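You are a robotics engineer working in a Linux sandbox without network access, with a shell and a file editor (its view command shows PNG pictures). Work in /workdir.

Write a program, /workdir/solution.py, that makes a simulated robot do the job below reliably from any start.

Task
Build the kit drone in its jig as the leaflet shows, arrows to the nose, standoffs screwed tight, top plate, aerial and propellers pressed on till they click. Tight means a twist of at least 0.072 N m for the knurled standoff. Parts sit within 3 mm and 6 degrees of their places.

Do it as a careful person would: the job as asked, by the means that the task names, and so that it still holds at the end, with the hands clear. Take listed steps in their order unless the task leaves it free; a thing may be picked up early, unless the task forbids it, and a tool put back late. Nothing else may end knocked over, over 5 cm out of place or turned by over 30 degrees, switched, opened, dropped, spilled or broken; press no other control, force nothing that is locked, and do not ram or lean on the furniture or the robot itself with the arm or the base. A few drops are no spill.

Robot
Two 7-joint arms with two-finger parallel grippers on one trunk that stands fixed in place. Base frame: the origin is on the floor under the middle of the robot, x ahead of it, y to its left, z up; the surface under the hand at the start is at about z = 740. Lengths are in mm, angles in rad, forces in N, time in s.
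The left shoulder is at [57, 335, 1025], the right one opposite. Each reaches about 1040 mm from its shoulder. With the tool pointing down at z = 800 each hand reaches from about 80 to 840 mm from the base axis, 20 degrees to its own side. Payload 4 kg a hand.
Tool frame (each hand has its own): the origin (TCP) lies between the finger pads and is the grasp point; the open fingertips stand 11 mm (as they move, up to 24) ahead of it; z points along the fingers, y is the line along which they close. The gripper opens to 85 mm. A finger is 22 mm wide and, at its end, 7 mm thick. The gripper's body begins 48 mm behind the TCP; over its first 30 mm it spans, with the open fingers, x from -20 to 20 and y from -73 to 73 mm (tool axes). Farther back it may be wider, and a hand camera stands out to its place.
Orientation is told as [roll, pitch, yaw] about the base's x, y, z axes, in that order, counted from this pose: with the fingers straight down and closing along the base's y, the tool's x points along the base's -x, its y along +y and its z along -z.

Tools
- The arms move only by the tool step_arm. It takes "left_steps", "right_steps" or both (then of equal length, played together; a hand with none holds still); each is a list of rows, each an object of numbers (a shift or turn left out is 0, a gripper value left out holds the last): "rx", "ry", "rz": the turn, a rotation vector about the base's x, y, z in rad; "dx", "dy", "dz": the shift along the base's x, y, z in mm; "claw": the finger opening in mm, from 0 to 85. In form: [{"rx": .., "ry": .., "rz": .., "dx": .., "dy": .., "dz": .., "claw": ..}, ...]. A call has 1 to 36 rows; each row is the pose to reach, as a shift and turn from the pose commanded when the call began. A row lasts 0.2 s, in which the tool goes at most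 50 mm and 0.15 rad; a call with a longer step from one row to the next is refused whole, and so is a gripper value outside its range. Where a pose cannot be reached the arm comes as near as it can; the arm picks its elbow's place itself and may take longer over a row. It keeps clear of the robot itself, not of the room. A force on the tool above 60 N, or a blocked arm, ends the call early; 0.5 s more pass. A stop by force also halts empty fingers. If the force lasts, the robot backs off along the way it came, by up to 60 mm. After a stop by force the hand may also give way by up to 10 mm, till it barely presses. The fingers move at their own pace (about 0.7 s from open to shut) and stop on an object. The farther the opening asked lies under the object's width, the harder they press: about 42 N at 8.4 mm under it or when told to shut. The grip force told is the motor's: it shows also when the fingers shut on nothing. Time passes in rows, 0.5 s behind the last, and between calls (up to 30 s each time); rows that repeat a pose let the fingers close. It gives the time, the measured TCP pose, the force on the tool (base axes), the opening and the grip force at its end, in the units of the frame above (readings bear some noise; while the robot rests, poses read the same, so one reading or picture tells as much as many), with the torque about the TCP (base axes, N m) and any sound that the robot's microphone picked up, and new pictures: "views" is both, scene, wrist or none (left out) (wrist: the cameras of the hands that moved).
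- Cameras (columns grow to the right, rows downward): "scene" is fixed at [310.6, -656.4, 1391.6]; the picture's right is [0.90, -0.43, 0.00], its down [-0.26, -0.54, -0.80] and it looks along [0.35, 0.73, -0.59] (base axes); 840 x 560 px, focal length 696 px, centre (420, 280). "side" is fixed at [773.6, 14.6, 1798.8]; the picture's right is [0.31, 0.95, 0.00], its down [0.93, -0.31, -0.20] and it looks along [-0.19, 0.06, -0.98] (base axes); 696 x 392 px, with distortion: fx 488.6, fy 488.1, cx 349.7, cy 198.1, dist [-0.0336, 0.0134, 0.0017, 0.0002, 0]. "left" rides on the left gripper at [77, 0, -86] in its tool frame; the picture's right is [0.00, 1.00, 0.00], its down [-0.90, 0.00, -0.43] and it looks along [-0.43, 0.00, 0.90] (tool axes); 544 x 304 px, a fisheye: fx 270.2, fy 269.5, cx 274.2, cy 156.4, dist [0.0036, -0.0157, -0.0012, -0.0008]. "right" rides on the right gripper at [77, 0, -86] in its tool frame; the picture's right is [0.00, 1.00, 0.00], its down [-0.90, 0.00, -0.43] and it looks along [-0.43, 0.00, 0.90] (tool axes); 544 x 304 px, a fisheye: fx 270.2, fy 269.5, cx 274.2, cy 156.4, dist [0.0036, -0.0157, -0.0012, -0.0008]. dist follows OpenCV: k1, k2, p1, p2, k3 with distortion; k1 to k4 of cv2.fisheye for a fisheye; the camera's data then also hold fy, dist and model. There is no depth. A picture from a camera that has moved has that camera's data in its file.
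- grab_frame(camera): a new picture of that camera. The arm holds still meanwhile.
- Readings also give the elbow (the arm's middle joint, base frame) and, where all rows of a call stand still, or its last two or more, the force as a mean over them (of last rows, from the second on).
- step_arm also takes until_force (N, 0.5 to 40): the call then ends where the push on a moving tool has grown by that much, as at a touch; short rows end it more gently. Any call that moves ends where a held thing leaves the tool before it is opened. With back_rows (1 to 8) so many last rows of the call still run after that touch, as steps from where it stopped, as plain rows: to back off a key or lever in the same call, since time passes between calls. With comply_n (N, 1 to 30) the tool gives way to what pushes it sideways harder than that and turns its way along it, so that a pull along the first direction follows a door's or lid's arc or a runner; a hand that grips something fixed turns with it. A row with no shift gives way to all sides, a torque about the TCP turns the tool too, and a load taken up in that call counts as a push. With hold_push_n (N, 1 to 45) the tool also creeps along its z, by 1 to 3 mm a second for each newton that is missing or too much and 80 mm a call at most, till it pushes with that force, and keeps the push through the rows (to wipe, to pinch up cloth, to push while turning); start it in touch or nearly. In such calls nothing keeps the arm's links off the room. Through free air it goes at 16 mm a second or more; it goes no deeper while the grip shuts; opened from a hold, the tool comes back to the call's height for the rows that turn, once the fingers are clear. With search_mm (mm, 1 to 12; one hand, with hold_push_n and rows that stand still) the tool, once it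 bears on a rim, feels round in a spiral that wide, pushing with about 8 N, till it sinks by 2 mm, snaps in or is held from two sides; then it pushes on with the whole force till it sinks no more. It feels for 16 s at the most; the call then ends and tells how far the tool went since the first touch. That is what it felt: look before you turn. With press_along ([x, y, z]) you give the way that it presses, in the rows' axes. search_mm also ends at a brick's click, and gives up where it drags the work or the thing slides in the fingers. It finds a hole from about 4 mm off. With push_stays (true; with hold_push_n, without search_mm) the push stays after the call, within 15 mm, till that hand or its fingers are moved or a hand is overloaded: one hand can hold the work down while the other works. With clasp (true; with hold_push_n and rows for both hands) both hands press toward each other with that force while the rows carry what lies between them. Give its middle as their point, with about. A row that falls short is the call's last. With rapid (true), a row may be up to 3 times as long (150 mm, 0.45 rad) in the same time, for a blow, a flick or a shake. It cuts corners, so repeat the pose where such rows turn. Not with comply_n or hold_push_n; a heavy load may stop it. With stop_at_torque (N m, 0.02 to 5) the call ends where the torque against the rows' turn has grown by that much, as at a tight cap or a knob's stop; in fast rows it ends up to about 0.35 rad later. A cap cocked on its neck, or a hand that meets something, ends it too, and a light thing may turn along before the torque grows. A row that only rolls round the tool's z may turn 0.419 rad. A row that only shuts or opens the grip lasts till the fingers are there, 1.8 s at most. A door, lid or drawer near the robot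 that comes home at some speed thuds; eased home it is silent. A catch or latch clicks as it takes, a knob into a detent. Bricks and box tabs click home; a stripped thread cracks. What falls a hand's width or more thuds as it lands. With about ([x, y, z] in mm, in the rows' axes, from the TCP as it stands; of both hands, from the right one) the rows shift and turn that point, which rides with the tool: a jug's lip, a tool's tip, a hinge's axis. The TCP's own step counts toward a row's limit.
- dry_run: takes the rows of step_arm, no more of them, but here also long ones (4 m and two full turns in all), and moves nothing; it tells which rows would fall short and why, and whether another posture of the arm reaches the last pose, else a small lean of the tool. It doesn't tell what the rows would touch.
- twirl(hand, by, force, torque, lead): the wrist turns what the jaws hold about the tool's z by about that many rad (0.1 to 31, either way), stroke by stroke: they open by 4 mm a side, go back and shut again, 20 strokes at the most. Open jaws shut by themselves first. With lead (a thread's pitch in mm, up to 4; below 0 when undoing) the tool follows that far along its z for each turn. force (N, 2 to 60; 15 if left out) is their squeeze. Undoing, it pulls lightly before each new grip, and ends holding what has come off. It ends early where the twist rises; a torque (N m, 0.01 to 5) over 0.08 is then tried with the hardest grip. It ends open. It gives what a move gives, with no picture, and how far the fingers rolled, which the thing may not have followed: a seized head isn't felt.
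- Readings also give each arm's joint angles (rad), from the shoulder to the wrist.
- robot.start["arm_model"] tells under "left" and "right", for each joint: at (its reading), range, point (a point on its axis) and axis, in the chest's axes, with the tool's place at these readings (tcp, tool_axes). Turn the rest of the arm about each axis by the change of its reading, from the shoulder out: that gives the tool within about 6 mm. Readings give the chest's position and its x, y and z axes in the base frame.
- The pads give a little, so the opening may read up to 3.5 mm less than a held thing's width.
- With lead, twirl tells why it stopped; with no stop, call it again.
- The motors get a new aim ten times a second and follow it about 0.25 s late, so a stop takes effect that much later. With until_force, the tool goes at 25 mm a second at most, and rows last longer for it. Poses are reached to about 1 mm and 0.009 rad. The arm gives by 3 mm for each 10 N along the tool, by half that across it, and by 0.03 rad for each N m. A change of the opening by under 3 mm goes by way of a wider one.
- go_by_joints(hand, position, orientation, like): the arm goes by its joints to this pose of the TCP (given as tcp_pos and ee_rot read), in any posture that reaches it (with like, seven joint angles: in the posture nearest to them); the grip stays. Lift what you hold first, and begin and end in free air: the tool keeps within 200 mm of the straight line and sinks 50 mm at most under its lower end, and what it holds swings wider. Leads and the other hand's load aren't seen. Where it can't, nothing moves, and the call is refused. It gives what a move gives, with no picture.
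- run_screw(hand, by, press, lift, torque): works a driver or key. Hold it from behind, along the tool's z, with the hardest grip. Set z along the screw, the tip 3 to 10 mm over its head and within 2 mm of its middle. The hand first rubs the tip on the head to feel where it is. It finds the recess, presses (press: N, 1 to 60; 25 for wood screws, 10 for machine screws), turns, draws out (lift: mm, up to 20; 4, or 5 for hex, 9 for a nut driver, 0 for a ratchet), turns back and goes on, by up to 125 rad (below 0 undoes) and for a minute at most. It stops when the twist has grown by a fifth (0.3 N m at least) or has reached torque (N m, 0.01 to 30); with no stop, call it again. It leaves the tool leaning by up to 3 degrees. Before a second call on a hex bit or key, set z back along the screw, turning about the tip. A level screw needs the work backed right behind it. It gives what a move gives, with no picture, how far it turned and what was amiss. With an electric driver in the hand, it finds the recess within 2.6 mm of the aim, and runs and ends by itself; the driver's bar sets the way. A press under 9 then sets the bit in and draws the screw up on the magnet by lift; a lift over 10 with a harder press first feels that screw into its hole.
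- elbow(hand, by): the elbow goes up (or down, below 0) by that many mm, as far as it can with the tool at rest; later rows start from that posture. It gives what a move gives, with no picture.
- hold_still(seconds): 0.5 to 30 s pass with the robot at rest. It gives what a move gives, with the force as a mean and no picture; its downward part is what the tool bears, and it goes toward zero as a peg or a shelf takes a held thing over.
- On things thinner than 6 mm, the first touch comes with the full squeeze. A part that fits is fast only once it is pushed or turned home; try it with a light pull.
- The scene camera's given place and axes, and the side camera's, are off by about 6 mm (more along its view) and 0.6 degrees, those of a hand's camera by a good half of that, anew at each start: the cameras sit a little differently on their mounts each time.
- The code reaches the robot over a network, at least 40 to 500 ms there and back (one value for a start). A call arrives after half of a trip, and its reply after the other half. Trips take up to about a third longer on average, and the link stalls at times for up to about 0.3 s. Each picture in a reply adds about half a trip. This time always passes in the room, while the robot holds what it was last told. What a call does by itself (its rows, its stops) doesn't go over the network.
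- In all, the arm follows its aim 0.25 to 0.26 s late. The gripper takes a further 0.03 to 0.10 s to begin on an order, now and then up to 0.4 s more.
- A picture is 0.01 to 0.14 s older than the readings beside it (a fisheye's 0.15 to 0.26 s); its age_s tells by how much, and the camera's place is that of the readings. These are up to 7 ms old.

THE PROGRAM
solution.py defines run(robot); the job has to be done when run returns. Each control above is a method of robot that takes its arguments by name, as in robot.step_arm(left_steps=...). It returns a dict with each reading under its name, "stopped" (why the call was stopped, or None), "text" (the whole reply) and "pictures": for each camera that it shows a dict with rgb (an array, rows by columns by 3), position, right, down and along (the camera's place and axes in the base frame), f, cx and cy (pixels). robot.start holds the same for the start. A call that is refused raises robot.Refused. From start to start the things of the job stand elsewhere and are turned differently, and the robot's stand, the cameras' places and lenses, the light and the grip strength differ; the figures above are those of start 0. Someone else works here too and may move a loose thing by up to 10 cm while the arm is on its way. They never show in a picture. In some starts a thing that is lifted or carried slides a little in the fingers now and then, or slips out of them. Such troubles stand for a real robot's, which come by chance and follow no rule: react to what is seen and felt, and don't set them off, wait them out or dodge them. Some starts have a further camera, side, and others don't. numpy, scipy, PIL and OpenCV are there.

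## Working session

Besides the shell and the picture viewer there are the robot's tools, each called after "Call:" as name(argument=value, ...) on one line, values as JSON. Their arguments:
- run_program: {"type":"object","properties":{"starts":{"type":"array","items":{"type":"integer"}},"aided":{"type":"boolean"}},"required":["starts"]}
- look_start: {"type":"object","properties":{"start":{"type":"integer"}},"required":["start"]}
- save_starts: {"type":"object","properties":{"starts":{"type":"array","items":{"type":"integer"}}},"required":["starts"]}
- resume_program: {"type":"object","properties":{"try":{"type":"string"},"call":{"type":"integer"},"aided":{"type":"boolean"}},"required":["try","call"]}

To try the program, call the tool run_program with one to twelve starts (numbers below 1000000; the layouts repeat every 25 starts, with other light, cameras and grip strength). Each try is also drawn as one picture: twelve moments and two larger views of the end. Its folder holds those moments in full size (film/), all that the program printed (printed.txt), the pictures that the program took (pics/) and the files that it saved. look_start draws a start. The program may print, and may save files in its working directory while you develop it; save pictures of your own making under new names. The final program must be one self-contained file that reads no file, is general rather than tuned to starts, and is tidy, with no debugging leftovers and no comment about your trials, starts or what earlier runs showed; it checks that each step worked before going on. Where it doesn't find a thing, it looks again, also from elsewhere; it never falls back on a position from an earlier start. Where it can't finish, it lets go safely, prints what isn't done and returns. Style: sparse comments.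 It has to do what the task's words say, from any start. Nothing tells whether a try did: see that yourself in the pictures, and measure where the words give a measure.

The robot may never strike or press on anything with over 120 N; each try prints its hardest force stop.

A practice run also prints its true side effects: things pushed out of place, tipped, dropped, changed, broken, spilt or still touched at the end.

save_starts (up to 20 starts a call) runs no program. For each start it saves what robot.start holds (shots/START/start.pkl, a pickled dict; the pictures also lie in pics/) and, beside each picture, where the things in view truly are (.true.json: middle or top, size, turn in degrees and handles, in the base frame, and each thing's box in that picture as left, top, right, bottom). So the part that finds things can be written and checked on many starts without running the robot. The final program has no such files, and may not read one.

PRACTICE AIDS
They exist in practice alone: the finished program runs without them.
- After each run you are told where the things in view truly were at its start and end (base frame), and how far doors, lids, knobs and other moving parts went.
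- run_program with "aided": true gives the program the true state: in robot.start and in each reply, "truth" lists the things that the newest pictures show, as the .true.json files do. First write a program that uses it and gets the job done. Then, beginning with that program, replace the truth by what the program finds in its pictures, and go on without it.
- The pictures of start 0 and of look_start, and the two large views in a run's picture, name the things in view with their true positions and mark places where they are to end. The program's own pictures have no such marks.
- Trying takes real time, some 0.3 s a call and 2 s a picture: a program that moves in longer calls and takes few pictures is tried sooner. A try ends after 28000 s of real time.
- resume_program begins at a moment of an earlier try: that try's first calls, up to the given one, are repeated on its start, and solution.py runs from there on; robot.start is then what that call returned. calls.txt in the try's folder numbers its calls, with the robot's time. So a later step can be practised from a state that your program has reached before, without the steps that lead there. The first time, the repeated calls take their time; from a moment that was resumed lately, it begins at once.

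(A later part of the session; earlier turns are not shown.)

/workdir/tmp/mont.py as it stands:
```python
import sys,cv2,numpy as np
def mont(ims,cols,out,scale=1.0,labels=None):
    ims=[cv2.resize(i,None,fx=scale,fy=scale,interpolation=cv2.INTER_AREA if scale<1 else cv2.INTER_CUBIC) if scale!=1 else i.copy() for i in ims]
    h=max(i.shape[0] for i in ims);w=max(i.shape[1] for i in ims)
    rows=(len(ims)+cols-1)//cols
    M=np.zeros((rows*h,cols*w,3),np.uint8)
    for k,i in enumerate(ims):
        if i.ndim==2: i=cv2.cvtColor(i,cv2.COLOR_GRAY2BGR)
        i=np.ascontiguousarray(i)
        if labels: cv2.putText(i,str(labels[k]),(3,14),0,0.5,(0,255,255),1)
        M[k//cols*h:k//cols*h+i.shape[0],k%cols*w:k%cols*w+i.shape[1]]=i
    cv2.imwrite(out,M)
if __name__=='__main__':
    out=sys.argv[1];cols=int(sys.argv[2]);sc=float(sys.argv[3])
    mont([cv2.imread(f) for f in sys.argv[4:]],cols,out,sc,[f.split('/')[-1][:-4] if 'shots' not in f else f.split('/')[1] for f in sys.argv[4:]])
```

Call:
run_program(starts=[212,216,219,204,208,301,302,303,305,309,311,315], aided=true)

```text
start 212: the program ran to its end; ended at 3140 s after 1323 calls; force stops 0; side effects: none; picture: runs/026_start212/film.png
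truly, at the start (base frame, mm): bottom plate middle [717.0, 122.0, 751.0], turned 9.0 degrees; motor arm middle [611.0, 382.0, 756.0], turned 35.0 degrees; motor arm middle [692.0, 281.0, 756.0], turned -178.0 degrees; motor arm middle [382.0, 168.0, 756.0], turned -120.0 degrees; motor arm middle [398.0, 52.0, 756.0], turned 52.0 degrees; motor board middle [568.0, 170.0, 744.0], turned 161.0 degrees; flight controller middle [812.0, 276.0, 744.0], turned -36.0 degrees; flight camera middle [741.0, 353.0, 749.0], turned -121.0 degrees; knurled standoff middle [769.0, -285.0, 756.0], turned 158.0 degrees; knurled standoff middle [368.0, -38.0, 756.0], turned 165.0 degrees; knurled standoff middle [597.0, -314.0, 756.0], turned -115.0 degrees; knurled standoff middle [631.0, -120.0, 756.0], turned 143.0 degrees; top plate middle [726.0, -70.0, 756.0], turned 0.0 degrees; plug-in aerial middle [721.0, -215.0, 784.0], turned -90.0 degrees; push-on propeller middle [515.0, -220.0, 761.0], turned -90.0 degrees; push-on propeller middle [477.0, -220.0, 761.0], turned -90.0 degrees
truly, at the end (base frame, mm): bottom plate middle [564.0, 20.0, 761.0], turned -90.0 degrees; motor arm middle [619.0, -33.0, 769.0], turned -54.0 degrees; motor arm middle [619.0, 72.0, 769.0], turned 55.0 degrees; motor arm middle [504.0, 72.0, 769.0], turned 125.0 degrees; motor arm middle [504.0, -33.0, 769.0], turned -126.0 degrees; motor board middle [561.0, 19.0, 757.0], turned -91.0 degrees; flight controller middle [561.0, 19.0, 765.0], turned -90.0 degrees; flight camera middle [501.0, 19.0, 763.0], turned -90.0 degrees; knurled standoff middle [595.0, 39.0, 774.0], turned 171.0 degrees; knurled standoff middle [527.0, 39.0, 774.0], turned -59.0 degrees; knurled standoff middle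 [527.0, 1.0, 774.0], turned 140.0 degrees; top plate middle [553.0, 20.0, 789.0], turned -90.0 degrees; plug-in aerial middle [625.0, 18.0, 793.0], turned -68.0 degrees; push-on propeller middle [484.0, 100.0, 781.0], turned -55.0 degrees; push-on propeller middle [483.0, -61.0, 781.0], turned -124.0 degrees; push-on propeller middle [640.0, -61.0, 781.0], turned -55.0 degrees
done 17 3102.2 2872 486
Not fitted: blue propeller.

start 216: the program ran to its end; ended at 2351 s after 1029 calls; force stops 0; side effects: none; picture: runs/026_start216/film.png
truly, at the start (base frame, mm): bottom plate middle [787.0, 63.0, 751.0], turned 6.0 degrees; motor arm middle [549.0, 282.0, 756.0], turned 9.0 degrees; motor arm middle [364.0, 32.0, 756.0], turned -101.0 degrees; motor arm middle [490.0, 189.0, 756.0], turned -110.0 degrees; motor arm middle [434.0, -76.0, 756.0], turned -34.0 degrees; motor board middle [838.0, 226.0, 744.0], turned -35.0 degrees; flight controller middle [523.0, 76.0, 744.0], turned 37.0 degrees; flight camera middle [644.0, 100.0, 749.0], turned -70.0 degrees; knurled standoff middle [368.0, -168.0, 756.0], turned 110.0 degrees; knurled standoff middle [763.0, -76.0, 756.0], turned 46.0 degrees; knurled standoff middle [618.0, -220.0, 756.0], turned -172.0 degrees; knurled standoff middle [724.0, -239.0, 756.0], turned 101.0 degrees; top plate middle [776.0, -170.0, 756.0], turned 0.0 degrees; plug-in aerial middle [771.0, -315.0, 784.0], turned -90.0 degrees; push-on propeller middle [565.0, -320.0, 761.0], turned -90.0 degrees; push-on propeller middle [497.0, -325.0, 745.0], turned -86.0 degrees
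truly, at the end (base frame, mm): bottom plate middle [614.0, -79.0, 761.0], turned -90.0 degrees; motor arm middle [669.0, -132.0, 769.0], turned -54.0 degrees; motor arm middle [669.0, -27.0, 769.0], turned 55.0 degrees; motor arm middle [554.0, -27.0, 769.0], turned 123.0 degrees; motor arm middle [553.0, -132.0, 769.0], turned -125.0 degrees; motor board middle [611.0, -79.0, 757.0], turned -90.0 degrees; flight controller middle [612.0, -80.0, 765.0], turned -90.0 degrees; flight camera middle [552.0, -80.0, 763.0], turned -90.0 degrees; knurled standoff middle [645.0, -60.0, 774.0], turned 133.0 degrees; knurled standoff middle [577.0, -60.0, 774.0], turned 43.0 degrees; knurled standoff middle [577.0, -98.0, 774.0], turned -177.0 degrees; knurled standoff middle [645.0, -98.0, 774.0], turned 96.0 degrees; top plate middle [603.0, -79.0, 789.0], turned -90.0 degrees; plug-in aerial middle [675.0, -80.0, 793.0], turned -38.0 degrees; push-on propeller middle [535.0, 2.0, 781.0], turned -56.0 degrees; push-on propeller middle [533.0, -161.0, 781.0], turned -124.0 degrees
done 18 2346.3 2130 253
The drone is built.

start 219: the program ran to its end; ended at 4500 s after 1943 calls; force stops 0; side effects: none; picture: runs/026_start219/film.png
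truly, at the start (base frame, mm): bottom plate middle [731.0, 161.0, 751.0], turned 0.0 degrees; motor arm middle [410.0, 24.0, 756.0], turned -98.0 degrees; motor arm middle [313.0, 126.0, 756.0], turned -94.0 degrees; motor arm middle [723.0, 419.0, 756.0], turned 178.0 degrees; motor arm middle [529.0, 332.0, 756.0], turned 176.0 degrees; motor board middle [539.0, 243.0, 744.0], turned 87.0 degrees; flight controller middle [653.0, 338.0, 744.0], turned -24.0 degrees; flight camera middle [795.0, 349.0, 749.0], turned 148.0 degrees; knurled standoff middle [368.0, 103.0, 756.0], turned 49.0 degrees; knurled standoff middle [685.0, -241.0, 756.0], turned 16.0 degrees; knurled standoff middle [405.0, -62.0, 756.0], turned -73.0 degrees; knurled standoff middle [416.0, -115.0, 756.0], turned 120.0 degrees; top plate middle [724.0, -12.0, 756.0], turned 2.0 degrees; plug-in aerial middle [721.0, -165.0, 784.0], turned -90.0 degrees; push-on propeller middle [516.0, -170.0, 761.0], turned -88.0 degrees; push-on propeller middle [477.0, -170.0, 761.0], turned -90.0 degrees
truly, at the end (base frame, mm): bottom plate middle [567.0, 52.0, 767.0], turned -105.0 degrees; motor arm middle [522.0, 119.0, 770.0], turned 110.0 degrees; motor arm middle [494.0, 18.0, 778.0], turned -141.0 degrees; motor arm middle [606.0, -12.0, 780.0], turned -70.0 degrees; motor arm middle [634.0, 89.0, 772.0], turned 39.0 degrees; motor board middle [564.0, 53.0, 762.0], turned -105.0 degrees; flight controller middle [564.0, 54.0, 770.0], turned -105.0 degrees; flight camera middle [506.0, 70.0, 767.0], turned -105.0 degrees; knurled standoff middle [536.0, 82.0, 777.0], turned -2.0 degrees; knurled standoff middle [602.0, 63.0, 779.0], turned -3.0 degrees; knurled standoff middle [526.0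, 45.0, 780.0], turned -79.0 degrees; knurled standoff middle [591.0, 27.0, 781.0], turned 124.0 degrees; top plate middle [556.0, 57.0, 794.0], turned -105.0 degrees; plug-in aerial middle [668.0, 164.0, 753.0], turned 74.0 degrees; push-on propeller middle [639.0, -12.0, 768.0], turned 124.0 degrees; push-on propeller middle [477.0, -170.0, 761.0], turned -90.0 degrees
done 13 4465.2 3797 732
Not fitted: aerial, orange propeller, orange propeller, blue propeller, blue propeller.

start 204: the program ran to its end; ended at 2566 s after 1045 calls; force stops 0; side effects: none; picture: runs/026_start204/film.png
truly, at the start (base frame, mm): bottom plate middle [815.0, 174.0, 751.0], turned 9.0 degrees; motor arm middle [562.0, -123.0, 756.0], turned 8.0 degrees; motor arm middle [632.0, 282.0, 756.0], turned 74.0 degrees; motor arm middle [647.0, 180.0, 756.0], turned 169.0 degrees; motor arm middle [432.0, 73.0, 756.0], turned -67.0 degrees; motor board middle [512.0, 9.0, 744.0], turned -46.0 degrees; flight controller middle [696.0, 266.0, 744.0], turned 101.0 degrees; flight camera middle [533.0, 109.0, 749.0], turned 159.0 degrees; knurled standoff middle [473.0, -81.0, 756.0], turned -155.0 degrees; knurled standoff middle [699.0, -118.0, 756.0], turned -47.0 degrees; knurled standoff middle [544.0, 62.0, 756.0], turned -171.0 degrees; knurled standoff middle [507.0, -224.0, 756.0], turned -126.0 degrees; top plate middle [823.0, -69.0, 756.0], turned -2.0 degrees; plug-in aerial middle [821.0, -215.0, 784.0], turned -90.0 degrees; push-on propeller middle [615.0, -220.0, 761.0], turned -90.0 degrees; push-on propeller middle [577.0, -220.0, 761.0], turned -90.0 degrees
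truly, at the end (base frame, mm): bottom plate middle [664.0, 20.0, 761.0], turned -90.0 degrees; motor arm middle [720.0, -32.0, 769.0], turned -54.0 degrees; motor arm middle [719.0, 73.0, 769.0], turned 55.0 degrees; motor arm middle [604.0, 74.0, 769.0], turned 123.0 degrees; motor arm middle [604.0, -32.0, 769.0], turned -126.0 degrees; motor board middle [661.0, 20.0, 757.0], turned -90.0 degrees; flight controller middle [661.0, 20.0, 765.0], turned -90.0 degrees; flight camera middle [601.0, 21.0, 763.0], turned -90.0 degrees; knurled standoff middle [695.0, 1.0, 774.0], turned -132.0 degrees; knurled standoff middle [627.0, 39.0, 774.0], turned -2.0 degrees; knurled standoff middle [627.0, 1.0, 774.0], turned 175.0 degrees; knurled standoff middle [695.0, 39.0, 774.0], turned -115.0 degrees; top plate middle [653.0, 20.0, 789.0], turned -90.0 degrees; plug-in aerial middle [725.0, 19.0, 793.0], turned 22.0 degrees; push-on propeller middle [585.0, 103.0, 781.0], turned -55.0 degrees; push-on propeller middle [583.0, -61.0, 781.0], turned -125.0 degrees
done 18 2541.3 2164 249
The drone is built.

start 208: the program ran to its end; ended at 2167 s after 894 calls; force stops 0; side effects: none; picture: runs/026_start208/film.png
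truly, at the start (base frame, mm): bottom plate middle [781.0, 11.0, 751.0], turned 0.0 degrees; motor arm middle [453.0, 52.0, 756.0], turned 75.0 degrees; motor arm middle [512.0, 211.0, 756.0], turned -172.0 degrees; motor arm middle [753.0, 149.0, 756.0], turned -58.0 degrees; motor arm middle [613.0, 160.0, 756.0], turned -78.0 degrees; motor board middle [777.0, 295.0, 744.0], turned 48.0 degrees; flight controller middle [677.0, 320.0, 744.0], turned 107.0 degrees; flight camera middle [610.0, 72.0, 749.0], turned -85.0 degrees; knurled standoff middle [663.0, -221.0, 756.0], turned -80.0 degrees; knurled standoff middle [459.0, -102.0, 756.0], turned -117.0 degrees; knurled standoff middle [744.0, -424.0, 756.0], turned -137.0 degrees; knurled standoff middle [390.0, -280.0, 756.0], turned 161.0 degrees; top plate middle [771.0, -171.0, 756.0], turned 2.0 degrees; plug-in aerial middle [771.0, -315.0, 784.0], turned -90.0 degrees; push-on propeller middle [565.0, -320.0, 761.0], turned -90.0 degrees; push-on propeller middle [527.0, -320.0, 761.0], turned -90.0 degrees
truly, at the end (base frame, mm): bottom plate middle [614.0, -80.0, 761.0], turned -90.0 degrees; motor arm middle [553.0, -28.0, 769.0], turned 125.0 degrees; motor arm middle [669.0, -28.0, 769.0], turned 53.0 degrees; motor arm middle [668.0, -132.0, 769.0], turned -56.0 degrees; motor arm middle [553.0, -133.0, 769.0], turned -125.0 degrees; motor board middle [611.0, -80.0, 757.0], turned -90.0 degrees; flight controller middle [611.0, -80.0, 765.0], turned -90.0 degrees; flight camera middle [551.0, -81.0, 763.0], turned -89.0 degrees; knurled standoff middle [576.0, -61.0, 774.0], turned -82.0 degrees; knurled standoff middle [577.0, -99.0, 774.0], turned -126.0 degrees; knurled standoff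 middle [644.0, -61.0, 774.0], turned -128.0 degrees; knurled standoff middle [645.0, -99.0, 774.0], turned 122.0 degrees; top plate middle [603.0, -80.0, 789.0], turned -90.0 degrees; plug-in aerial middle [675.0, -80.0, 793.0], turned -66.0 degrees; push-on propeller middle [533.0, 0.0, 781.0], turned -55.0 degrees; push-on propeller middle [533.0, -162.0, 781.0], turned -124.0 degrees
done 18 2162.0 1846 177
The drone is built.

start 301: the program ran to its end; ended at 3335 s after 1239 calls; force stops 0; side effects: none; picture: runs/026_start301/film.png
truly, at the start (base frame, mm): bottom plate middle [708.0, 100.0, 751.0], turned 17.0 degrees; motor arm middle [413.0, 211.0, 756.0], turned -159.0 degrees; motor arm middle [356.0, -89.0, 756.0], turned -94.0 degrees; motor arm middle [586.0, 151.0, 756.0], turned -75.0 degrees; motor arm middle [492.0, 301.0, 756.0], turned -169.0 degrees; motor board middle [391.0, 121.0, 744.0], turned 36.0 degrees; flight controller middle [746.0, 267.0, 744.0], turned -111.0 degrees; flight camera middle [806.0, 222.0, 749.0], turned -174.0 degrees; knurled standoff middle [793.0, -331.0, 756.0], turned 37.0 degrees; knurled standoff middle [572.0, 78.0, 756.0], turned 77.0 degrees; knurled standoff middle [402.0, -402.0, 756.0], turned -180.0 degrees; knurled standoff middle [618.0, -219.0, 756.0], turned 44.0 degrees; top plate middle [725.0, -162.0, 756.0], turned -3.0 degrees; plug-in aerial middle [721.0, -315.0, 784.0], turned -90.0 degrees; push-on propeller middle [515.0, -320.0, 761.0], turned -90.0 degrees; push-on propeller middle [477.0, -320.0, 761.0], turned -90.0 degrees
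truly, at the end (base frame, mm): bottom plate middle [564.0, -80.0, 761.0], turned -90.0 degrees; motor arm middle [619.0, -132.0, 769.0], turned -54.0 degrees; motor arm middle [504.0, -132.0, 769.0], turned -124.0 degrees; motor arm middle [503.0, -27.0, 769.0], turned 125.0 degrees; motor arm middle [619.0, -28.0, 769.0], turned 54.0 degrees; motor board middle [561.0, -80.0, 757.0], turned -90.0 degrees; flight controller middle [560.0, -80.0, 765.0], turned -90.0 degrees; flight camera middle [501.0, -80.0, 763.0], turned 0.0 degrees; knurled standoff middle [594.0, -99.0, 774.0], turned 35.0 degrees; top plate middle [553.0, -80.0, 789.0], turned -90.0 degrees; plug-in aerial middle [625.0, -80.0, 793.0], turned 134.0 degrees; push-on propeller middle [483.0, 1.0, 781.0], turned -55.0 degrees; push-on propeller middle [484.0, -161.0, 781.0], turned 56.0 degrees; push-on propeller middle [639.0, -161.0, 781.0], turned -56.0 degrees; push-on propeller middle [639.0, 1.0, 781.0], turned -124.0 degrees; tailplane middle [354.0, 608.0, 756.0], turned 0.0 degrees
done 18 3329.9 2674 344
The drone is built.

start 302: the program ran to its end; ended at 2297 s after 1049 calls; force stops 0; side effects: none; picture: runs/026_start302/film.png
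truly, at the start (base frame, mm): bottom plate middle [719.0, 114.0, 751.0], turned 7.0 degrees; motor arm middle [345.0, 208.0, 756.0], turned -29.0 degrees; motor arm middle [469.0, 396.0, 756.0], turned 30.0 degrees; motor arm middle [513.0, 202.0, 756.0], turned 149.0 degrees; motor arm middle [816.0, 341.0, 756.0], turned 134.0 degrees; motor board middle [599.0, 320.0, 744.0], turned -57.0 degrees; flight controller middle [680.0, 261.0, 744.0], turned -76.0 degrees; flight camera middle [609.0, 188.0, 749.0], turned 124.0 degrees; knurled standoff middle [648.0, -126.0, 756.0], turned 12.0 degrees; knurled standoff middle [778.0, -250.0, 756.0], turned 99.0 degrees; knurled standoff middle [647.0, -323.0, 756.0], turned 156.0 degrees; knurled standoff middle [679.0, -191.0, 756.0], turned 118.0 degrees; top plate middle [728.0, -62.0, 756.0], turned 9.0 degrees; plug-in aerial middle [721.0, -215.0, 784.0], turned -90.0 degrees; push-on propeller middle [515.0, -220.0, 761.0], turned -90.0 degrees; push-on propeller middle [477.0, -220.0, 761.0], turned -90.0 degrees
truly, at the end (base frame, mm): bottom plate middle [564.0, 20.0, 761.0], turned -90.0 degrees; motor arm middle [618.0, -34.0, 769.0], turned -58.0 degrees; motor arm middle [504.0, -32.0, 769.0], turned -126.0 degrees; motor arm middle [504.0, 73.0, 769.0], turned 124.0 degrees; motor arm middle [619.0, 73.0, 769.0], turned 55.0 degrees; motor board middle [562.0, 20.0, 757.0], turned -90.0 degrees; flight controller middle [562.0, 20.0, 765.0], turned -90.0 degrees; flight camera middle [501.0, 21.0, 763.0], turned -90.0 degrees; knurled standoff middle [527.0, 2.0, 774.0], turned 9.0 degrees; knurled standoff middle [595.0, 1.0, 774.0], turned 118.0 degrees; knurled standoff middle [596.0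, 39.0, 774.0], turned 26.0 degrees; knurled standoff middle [528.0, 40.0, 774.0], turned 116.0 degrees; top plate middle [553.0, 20.0, 789.0], turned -90.0 degrees; plug-in aerial middle [626.0, 21.0, 794.0], turned 68.0 degrees; push-on propeller middle [485.0, 102.0, 781.0], turned -56.0 degrees; push-on propeller middle [483.0, -61.0, 781.0], turned -125.0 degrees
done 18 2274.5 2034 213
The drone is built.

start 303: the program ran to its end; ended at 3638 s after 1707 calls; force stops 0; side effects: wing rib tipped; wing rib was pushed out of place; picture: runs/026_start303/film.png
truly, at the start (base frame, mm): bottom plate middle [762.0, 11.0, 751.0], turned 11.0 degrees; motor arm middle [438.0, 51.0, 756.0], turned 87.0 degrees; motor arm middle [576.0, 205.0, 756.0], turned 68.0 degrees; motor arm middle [775.0, 179.0, 756.0], turned -157.0 degrees; motor arm middle [443.0, -173.0, 756.0], turned 16.0 degrees; motor board middle [648.0, 83.0, 744.0], turned -136.0 degrees; flight controller middle [566.0, 78.0, 744.0], turned 152.0 degrees; flight camera middle [501.0, 19.0, 749.0], turned -165.0 degrees; knurled standoff middle [694.0, -483.0, 756.0], turned -50.0 degrees; knurled standoff middle [818.0, -382.0, 756.0], turned -118.0 degrees; knurled standoff middle [720.0, -283.0, 756.0], turned 161.0 degrees; knurled standoff middle [828.0, -490.0, 756.0], turned 39.0 degrees; top plate middle [776.0, -220.0, 756.0], turned 0.0 degrees; plug-in aerial middle [771.0, -365.0, 784.0], turned -90.0 degrees; push-on propeller middle [565.0, -370.0, 761.0], turned -90.0 degrees; push-on propeller middle [512.0, -382.0, 753.0], turned -85.0 degrees
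truly, at the end (base frame, mm): bottom plate middle [614.0, -130.0, 761.0], turned -90.0 degrees; motor arm middle [553.0, -78.0, 769.0], turned 125.0 degrees; motor arm middle [668.0, -77.0, 769.0], turned 55.0 degrees; motor arm middle [669.0, -182.0, 769.0], turned -54.0 degrees; motor arm middle [553.0, -182.0, 769.0], turned -126.0 degrees; motor board middle [610.0, -130.0, 757.0], turned -90.0 degrees; flight controller middle [611.0, -130.0, 765.0], turned -90.0 degrees; flight camera middle [550.0, -130.0, 763.0], turned -90.0 degrees; knurled standoff middle [645.0, -149.0, 774.0], turned -38.0 degrees; knurled standoff middle [576.0, -111.0, 774.0], turned -56.0 degrees; knurled standoff middle [577.0, -149.0, 774.0], turned 144.0 degrees; knurled standoff middle [644.0, -111.0, 774.0], turned 56.0 degrees; top plate middle [603.0, -130.0, 789.0], turned -89.0 degrees; plug-in aerial middle [675.0, -129.0, 794.0], turned 24.0 degrees; push-on propeller middle [689.0, -210.0, 781.0], turned 126.0 degrees; push-on propeller middle [533.0, -211.0, 781.0], turned 56.0 degrees
done 18 3634.4 3215 586
The drone is built.

start 305: the program ran to its end; ended at 2714 s after 1304 calls; force stops 0; side effects: none; picture: runs/026_start305/film.png
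truly, at the start (base frame, mm): bottom plate middle [731.0, 61.0, 751.0], turned 0.0 degrees; motor arm middle [566.0, 130.0, 756.0], turned -94.0 degrees; motor arm middle [391.0, 65.0, 756.0], turned 178.0 degrees; motor arm middle [642.0, 162.0, 756.0], turned -109.0 degrees; motor arm middle [477.0, 200.0, 756.0], turned 46.0 degrees; motor board middle [748.0, 315.0, 744.0], turned -1.0 degrees; flight controller middle [766.0, 246.0, 744.0], turned -160.0 degrees; flight camera middle [665.0, 287.0, 749.0], turned 48.0 degrees; knurled standoff middle [343.0, -64.0, 756.0], turned -38.0 degrees; knurled standoff middle [402.0, -102.0, 756.0], turned -113.0 degrees; knurled standoff middle [648.0, -397.0, 756.0], turned 9.0 degrees; knurled standoff middle [428.0, -70.0, 756.0], turned -85.0 degrees; top plate middle [726.0, -120.0, 756.0], turned 0.0 degrees; plug-in aerial middle [721.0, -265.0, 784.0], turned -90.0 degrees; push-on propeller middle [515.0, -270.0, 761.0], turned -90.0 degrees; push-on propeller middle [435.0, -265.0, 745.0], turned -79.0 degrees
truly, at the end (base frame, mm): bottom plate middle [565.0, -30.0, 761.0], turned -90.0 degrees; motor arm middle [504.0, 23.0, 769.0], turned 124.0 degrees; motor arm middle [503.0, -82.0, 769.0], turned -126.0 degrees; motor arm middle [619.0, -83.0, 769.0], turned -56.0 degrees; motor arm middle [619.0, 23.0, 769.0], turned 56.0 degrees; motor board middle [561.0, -31.0, 757.0], turned -90.0 degrees; flight controller middle [561.0, -30.0, 765.0], turned -90.0 degrees; flight camera middle [501.0, -31.0, 763.0], turned -90.0 degrees; knurled standoff middle [595.0, -49.0, 774.0], turned -44.0 degrees; knurled standoff middle [528.0, -11.0, 774.0], turned -121.0 degrees; knurled standoff middle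 [596.0, -11.0, 774.0], turned -165.0 degrees; knurled standoff middle [527.0, -49.0, 774.0], turned -89.0 degrees; top plate middle [554.0, -30.0, 789.0], turned -90.0 degrees; plug-in aerial middle [626.0, -31.0, 793.0], turned -142.0 degrees; push-on propeller middle [485.0, 52.0, 781.0], turned -55.0 degrees; push-on propeller middle [483.0, -111.0, 781.0], turned -125.0 degrees
done 18 2708.8 2405 273
The drone is built.

start 309: the program ran to its end; ended at 3233 s after 1485 calls; force stops 0; side effects: none; picture: runs/026_start309/film.png
truly, at the start (base frame, mm): bottom plate middle [723.0, 87.0, 751.0], turned 8.0 degrees; motor arm middle [367.0, -29.0, 756.0], turned -18.0 degrees; motor arm middle [506.0, 225.0, 756.0], turned 110.0 degrees; motor arm middle [624.0, 204.0, 756.0], turned -102.0 degrees; motor arm middle [413.0, 217.0, 756.0], turned 75.0 degrees; motor board middle [467.0, 365.0, 744.0], turned -171.0 degrees; flight controller middle [650.0, 309.0, 744.0], turned -56.0 degrees; flight camera middle [534.0, 340.0, 749.0], turned 59.0 degrees; knurled standoff middle [573.0, 170.0, 756.0], turned -17.0 degrees; knurled standoff middle [759.0, -285.0, 756.0], turned -81.0 degrees; knurled standoff middle [404.0, -155.0, 756.0], turned 29.0 degrees; knurled standoff middle [384.0, -249.0, 756.0], turned -117.0 degrees; top plate middle [723.0, -67.0, 756.0], turned 6.0 degrees; plug-in aerial middle [721.0, -215.0, 784.0], turned -90.0 degrees; push-on propeller middle [515.0, -220.0, 761.0], turned -90.0 degrees; push-on propeller middle [464.0, -232.0, 754.0], turned -89.0 degrees
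truly, at the end (base frame, mm): bottom plate middle [564.0, 20.0, 761.0], turned -90.0 degrees; motor arm middle [503.0, 74.0, 769.0], turned 124.0 degrees; motor arm middle [503.0, -32.0, 769.0], turned -126.0 degrees; motor arm middle [619.0, -33.0, 769.0], turned -54.0 degrees; motor arm middle [618.0, 73.0, 769.0], turned 55.0 degrees; motor board middle [561.0, 20.0, 757.0], turned -90.0 degrees; flight controller middle [561.0, 20.0, 765.0], turned -90.0 degrees; flight camera middle [501.0, 20.0, 763.0], turned -90.0 degrees; knurled standoff middle [527.0, 1.0, 774.0], turned -67.0 degrees; knurled standoff middle [595.0, 39.0, 774.0], turned -67.0 degrees; knurled standoff middle [527.0, 39.0, 774.0], turned 32.0 degrees; knurled standoff middle [595.0, 1.0, 774.0], turned -118.0 degrees; top plate middle [618.0, 31.0, 777.0], turned -48.0 degrees; plug-in aerial middle [649.0, -6.0, 754.0], turned -73.0 degrees; push-on propeller middle [484.0, 102.0, 781.0], turned -55.0 degrees; push-on propeller middle [348.0, -226.0, 745.0], turned 30.0 degrees
done 14 3198.6 2759 335
Not fitted: top plate, aerial, blue propeller, blue propeller.

start 311: the program ran to its end; ended at 3531 s after 1489 calls; force stops 0; side effects: none; picture: runs/026_start311/film.png
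truly, at the start (base frame, mm): bottom plate middle [730.0, 117.0, 751.0], turned 4.0 degrees; motor arm middle [335.0, 191.0, 756.0], turned 131.0 degrees; motor arm middle [408.0, -45.0, 756.0], turned 122.0 degrees; motor arm middle [634.0, 200.0, 756.0], turned -103.0 degrees; motor arm middle [720.0, 422.0, 756.0], turned -162.0 degrees; motor board middle [422.0, 193.0, 744.0], turned 92.0 degrees; flight controller middle [464.0, 366.0, 744.0], turned -125.0 degrees; flight camera middle [690.0, 312.0, 749.0], turned -158.0 degrees; knurled standoff middle [585.0, -114.0, 756.0], turned 135.0 degrees; knurled standoff middle [689.0, 10.0, 756.0], turned -153.0 degrees; knurled standoff middle [344.0, -219.0, 756.0], turned -53.0 degrees; knurled standoff middle [699.0, -164.0, 756.0], turned 92.0 degrees; top plate middle [719.0, -75.0, 756.0], turned 4.0 degrees; plug-in aerial middle [721.0, -215.0, 784.0], turned -90.0 degrees; push-on propeller middle [515.0, -220.0, 761.0], turned -90.0 degrees; push-on propeller middle [477.0, -220.0, 761.0], turned -90.0 degrees
truly, at the end (base frame, mm): bottom plate middle [564.0, 20.0, 761.0], turned -90.0 degrees; motor arm middle [619.0, -33.0, 769.0], turned -55.0 degrees; motor arm middle [503.0, -33.0, 769.0], turned -126.0 degrees; motor arm middle [503.0, 72.0, 769.0], turned 126.0 degrees; motor arm middle [619.0, 72.0, 769.0], turned 54.0 degrees; motor board middle [561.0, 20.0, 757.0], turned -90.0 degrees; flight controller middle [561.0, 19.0, 765.0], turned -90.0 degrees; flight camera middle [502.0, 19.0, 764.0], turned 90.0 degrees; knurled standoff middle [527.0, 1.0, 774.0], turned 147.0 degrees; knurled standoff middle [527.0, 39.0, 774.0], turned -150.0 degrees; knurled standoff middle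 [595.0, 39.0, 774.0], turned -108.0 degrees; knurled standoff middle [595.0, 1.0, 774.0], turned 81.0 degrees; top plate middle [553.0, 20.0, 789.0], turned -90.0 degrees; plug-in aerial middle [625.0, 20.0, 793.0], turned -66.0 degrees; push-on propeller middle [482.0, 100.0, 781.0], turned -55.0 degrees; push-on propeller middle [483.0, -61.0, 781.0], turned 56.0 degrees
done 18 3507.6 2837 410
The drone is built.

start 315: the program ran to its end; ended at 2829 s after 1092 calls; force stops 0; side effects: none; picture: runs/026_start315/film.png
truly, at the start (base frame, mm): bottom plate middle [727.0, -65.0, 751.0], turned 6.0 degrees; motor arm middle [547.0, 107.0, 756.0], turned 91.0 degrees; motor arm middle [432.0, 270.0, 756.0], turned -151.0 degrees; motor arm middle [562.0, 257.0, 756.0], turned -70.0 degrees; motor arm middle [327.0, 83.0, 756.0], turned 39.0 degrees; motor board middle [427.0, -119.0, 744.0], turned 176.0 degrees; flight controller middle [366.0, -46.0, 744.0], turned 55.0 degrees; flight camera middle [684.0, 119.0, 749.0], turned -9.0 degrees; knurled standoff middle [634.0, -507.0, 756.0], turned -78.0 degrees; knurled standoff middle [408.0, -472.0, 756.0], turned -24.0 degrees; knurled standoff middle [637.0, -363.0, 762.0], turned -159.0 degrees; knurled standoff middle [330.0, -328.0, 756.0], turned 56.0 degrees; top plate middle [726.0, -220.0, 756.0], turned 0.0 degrees; plug-in aerial middle [721.0, -365.0, 784.0], turned -90.0 degrees; push-on propeller middle [515.0, -370.0, 761.0], turned -90.0 degrees; push-on propeller middle [477.0, -370.0, 761.0], turned -90.0 degrees
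truly, at the end (base frame, mm): bottom plate middle [564.0, -130.0, 761.0], turned -90.0 degrees; motor arm middle [504.0, -77.0, 769.0], turned 123.0 degrees; motor arm middle [618.0, -77.0, 769.0], turned 54.0 degrees; motor arm middle [619.0, -182.0, 769.0], turned -53.0 degrees; motor arm middle [504.0, -183.0, 769.0], turned -124.0 degrees; motor board middle [560.0, -130.0, 757.0], turned -90.0 degrees; flight controller middle [560.0, -130.0, 765.0], turned -90.0 degrees; flight camera middle [501.0, -130.0, 764.0], turned 90.0 degrees; knurled standoff middle [595.0, -149.0, 774.0], turned -69.0 degrees; knurled standoff middle [595.0, -111.0, 774.0], turned 6.0 degrees; knurled standoff middle [527.0, -149.0, 774.0], turned 167.0 degrees; knurled standoff middle [527.0, -111.0, 774.0], turned 85.0 degrees; top plate middle [553.0, -130.0, 789.0], turned -89.0 degrees; plug-in aerial middle [625.0, -130.0, 794.0], turned -66.0 degrees; push-on propeller middle [485.0, -48.0, 781.0], turned -55.0 degrees; push-on propeller middle [484.0, -212.0, 781.0], turned -125.0 degrees
done 18 2823.8 2283 254
The drone is built.
```

```bash
cd /workdir && wc -l src/*.py && cat dev/mk.sh dev/sh.sh dev/drop.py && cat dev/an.py && cat tmp/ed.py && ls runs | tail -30
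```

```text
   77 src/a_geom.py
  162 src/b_shape.py
  148 src/c_parts.py
  266 src/d_view.py
  234 src/e_hand.py
  219 src/f_find.py
  213 src/g_bench.py
  428 src/h_build.py
 1747 total
#!/bin/bash
# dev build: mk.sh [checkpoint file] [extra file]
cd /workdir; cat src/*.py dev/hooks.py > solution.py
[ -n "$1" ] && echo "RESTORE = '/workdir/runs/$1'" >> solution.py
[ -n "$2" ] && cat $2 >> solution.py
python3 -c "import ast;ast.parse(open('solution.py').read())"; python3 -m pyflakes solution.py 2>/dev/null | head
#!/bin/bash
awk -v a=$2 -v b=$3 '$1 ~ /^[0-9]+$/ {n=$1} n>=a && n<=b' /workdir/runs/$1/trace.txt | grep -vE 'hold_still|grab_frame' | sed -E "s/step_arm //; s/'until_force': /uf/; s/ claw=None//; s/ q=\[[^]]*\]//; s/stopped in row/ST/; s/\(left hand\)|\(right hand\)//; s/the force on the tool changed by as much as was asked; the commanded pose now lies on the row's line, as far along as the tool got/force/; s/ t=[0-9.]+//; s/ \{\}//; s/, /,/g; s/  +/ /g" | cut -c1-${4:-220}

# ---- DEV: the fingers are opened on purpose in mid-carry, to practise recovering
TRIES = 10
_rng = np.random.default_rng(int(os.getcwd().split('start')[-1]) if 'start' in os.getcwd() else None)
_play, _insert, _persist = Hand.play, Builder.insert, Builder.persist
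def insert(self, hand, seat, goal):
    DEV['drop'] = not hasattr(seat, 'dropped') and _rng.random() < (0.9 if KIT[seat.kind] == 1 else 0.35)
    seat.dropped = True
    try: return _insert(self, hand, seat, goal)
    finally: DEV['drop'] = False
def play(self, poses, claw=None, row=0, **o):
    if not (DEV.get('drop') and self.load and len(poses) > 4): return _play(self, poses, claw, row, **o)
    DEV['drop'] = False
    k = int(len(poses) * _rng.uniform(0.25, 1))
    w = self.load.width
    _play(self, poses[:k + 1], w + 12, max(k - 1, 0))
    _play(self, [self.order] * 2, w - 9)
    note('DROP', self.load.part.kind.name, show(self.tool @ self.load.held))
    self.link.state['stopped'] = 'the held thing left the tool'
    return False
def build(self, seats):
    if self.persist(self.set_up, lambda: self.jig is not None):
        for seat in seats:
            if seat.base and not seat.base.part: continue
            if all(s.part for s in seats[:seats.index(seat)]): checkpoint(self, seats, seat)
            else: note('CHECKPOINT', seats.index(seat), 'call', DEV['n'])
            if not self.persist(lambda: self.attempt(seat), lambda: seat.part): note('GAVE UP', seat.kind.name)
            if DEV['n'] > 1900: break
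Hand.play, Builder.insert, _build = play, insert, build
_print = print
def print(*a, **k):
    if k or not str(a[0]).startswith('Setback'): _print(*a, **k)
import pickle,sys,time,glob,os
os.chdir('/workdir');sys.path.insert(0,'/workdir/tmp')
from mont import mont
for f in sorted(glob.glob('src/*.py')): exec(compile(open(f).read(),f,'exec'))
np.set_printoptions(suppress=True,precision=2,linewidth=170)
rad=np.radians;DEG=np.array([1,1,1,57.3,57.3,57.3])
def note(*a): print('#',*a)
def show(T): return f"{T[:3, 3]} yaw={np.degrees(heading(T)):.1f} tilt={np.degrees(np.arccos(np.clip(T[2, 2], -1, 1))):.1f}"
def load(run,start='*'):
    V={};cams={h:Camera() for h in HANDS}
    with open(glob.glob(f'/workdir/runs/{run:03d}_start{start}/views.pkl')[0],'rb') as f:
        while True:
            try: p=pickle.load(f)
            except EOFError: break
            p['rgb']=cv2.imdecode(p['rgb'],1);c=cams[p['hand']];c.mount,c.bias=p.get('cal',(c.mount,c.bias))
            v=View(p,c,p['opening']);v.hand=p['hand'];v.p=p;v.n=p['n'];V[v.n]=v
    return V
def draw(v,shape,T,others=(),size=380,pad=12,gam=.75):
    e=Edges(v,shape,T,others,2)
    uv=v.project(apply(T,shape.corners)).clip(-20,v.size+20);lo=uv.min(0)-pad;hi=uv.max(0)+pad;s=size/(hi-lo).max();lo=(lo+hi)/2-size/s/2
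    im=cv2.warpAffine(v.rgb[...,::-1],np.array([[s,0,-lo[0]*s],[0,s,-lo[1]*s]]),(size,size),flags=cv2.INTER_CUBIC)
    im=(255*(im/255.)**gam).astype(np.uint8)
    ok=(e.strength*np.exp(-.5*(e.found/.7)**2)).max(1) if len(e.at) else []
    for p,o in zip(e.pixel,ok): cv2.circle(im,tuple(((p-lo)*s*8).astype(int)),6,(0,255,0) if o>.3 else (255,0,255),-1,cv2.LINE_AA,3)
    cv2.putText(im,str(v.n),(3,14),0,.5,(0,255,255))
    return im
def raw(V,ns,cols=3,out='tmp/a.png',sc=1): mont([V[n].rgb[...,::-1] for n in ns],cols,out,sc,ns)
S17=(102,103,105,109,110,114,115,116,117,122,123,124)
def truths(V):
    TR={}
    for v in V:
        for t in v.p['truth'] or []:
            if not any(n==t['name'] and norm(np.array(c)-t['centre'])<3 for n,c in TR): TR[(t['name'],tuple(t['centre']))]=t
    return TR
def truejig(V): return [flat(c[0]-160,c[1]+235,750,np.pi) for n,c in truths(V) if 'aerial' in n][0]
def truepose(t):
    n=t['name'];c=np.array(t['centre']);z=t['foot_top_z'][0];y=rad(t['yaw'])
    if 'arm' in n: return flat(*c[:2],z,y)@pose(X*-41)
    if 'prop' in n: return pose(c,turn(Z*y)@turn(X*rad(t['tilt'])))@pose(Z*-5)
    return flat(*c[:2],z,y-np.pi/2)@pose(X*{'bottom plate':3,'top plate':-8,'flight camera':-4}.get(n,0))
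_SH={}
def trueshapes(n):
    if not _SH: _SH.update({'bottom plate':[Shape(bottom_solids())],'motor arm':[Shape(arm_solids(c)) for c in(BLUE,ORANGE)],'motor board':[Shape(board_solids(GREEN))],'flight controller':[Shape(board_solids(RED))],'flight camera':[Shape(camera_solids())],'knurled standoff':[Shape(standoff_solids())],'top plate':[Shape(top_solids())],'plug-in aerial':[Shape(aerial_solids())],'push-on propeller':[Shape(propeller_solids(c)) for c in(BLUE,ORANGE)]})
    return _SH[n]

def cams(V): return [next(v.camera for v in V if v.hand==h) for h in HANDS]
def load17(s):
    V=list(load(17,s).values());M=pickle.load(open('tmp/mounts17.pkl','rb'))[s]
    for c,(m,b) in zip(cams(V),M[0]): c.mount,c.bias=m,b
    return V,M[1]
def helds(run,start):
    H={}
    with open(glob.glob(f'/workdir/runs/{run:03d}_start{start}/held.pkl')[0],'rb') as f:
        while True:
            try: n,k,h=pickle.load(f)
            except EOFError: return H
            H[n]=(next(x for x in KIT if x.name==k),h)
def KN(n): return next(x for x in KIT if x.name==n)
class FakeRobot:
    Refused=Exception
def bench(run,start,k):
    d=pickle.load(open(f'/workdir/runs/{run:03d}_start{start}/cp{k}.pkl','rb'));r=FakeRobot();r.start=d['state'];b=Builder(r)
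    b.jig,b.floor,b.boards=d['jig'],d['floor'],list(zip((JIG,TRAY),d['boards']))
    b.table=Table.__new__(Table);b.table.__dict__.update(d['table']);b.rough=b.table.cloud()
    for n,T,f in d['parts']: b.parts.append(Part(KN(n),T));b.parts[-1].fitted=f
    return b
def crop(v,pt,r=55,size=380):
    c=v.project(np.array(pt,float));s=size/2/r
    im=cv2.warpAffine(v.rgb[...,::-1],np.array([[s,0,size/2-c[0]*s],[0,s,size/2-c[1]*s]]),(size,size),flags=cv2.INTER_CUBIC)
    im=(255*(im/255.)**.75).astype(np.uint8);cv2.putText(im,str(v.n),(3,14),0,.5,(0,255,255));return im
def sub(f, a, b):
    p='/workdir/src/'+f; s=open(p).read()
    assert s.count(a)==1, (f, a[:60], s.count(a))
    open(p,'w').write(s.replace(a,b))
def between(f, a, z, b):
    p='/workdir/src/'+f; s=open(p).read()
    assert s.count(a)==1, (f, a[:60], s.count(a))
    i=s.index(a); j=s.index(z,i)
    open(p,'w').write(s[:i]+b+s[j:])
021_start118
022_start107
023_start106
023_start107
023_start114
024_start200
024_start204
024_start208
024_start210
024_start212
024_start213
024_start216
024_start217
024_start218
024_start219
024_start220
024_start221
025_start212
026_start204
026_start208
026_start212
026_start216
026_start219
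026_start301
026_start302
026_start303
026_start305
026_start309
026_start311
026_start315
```

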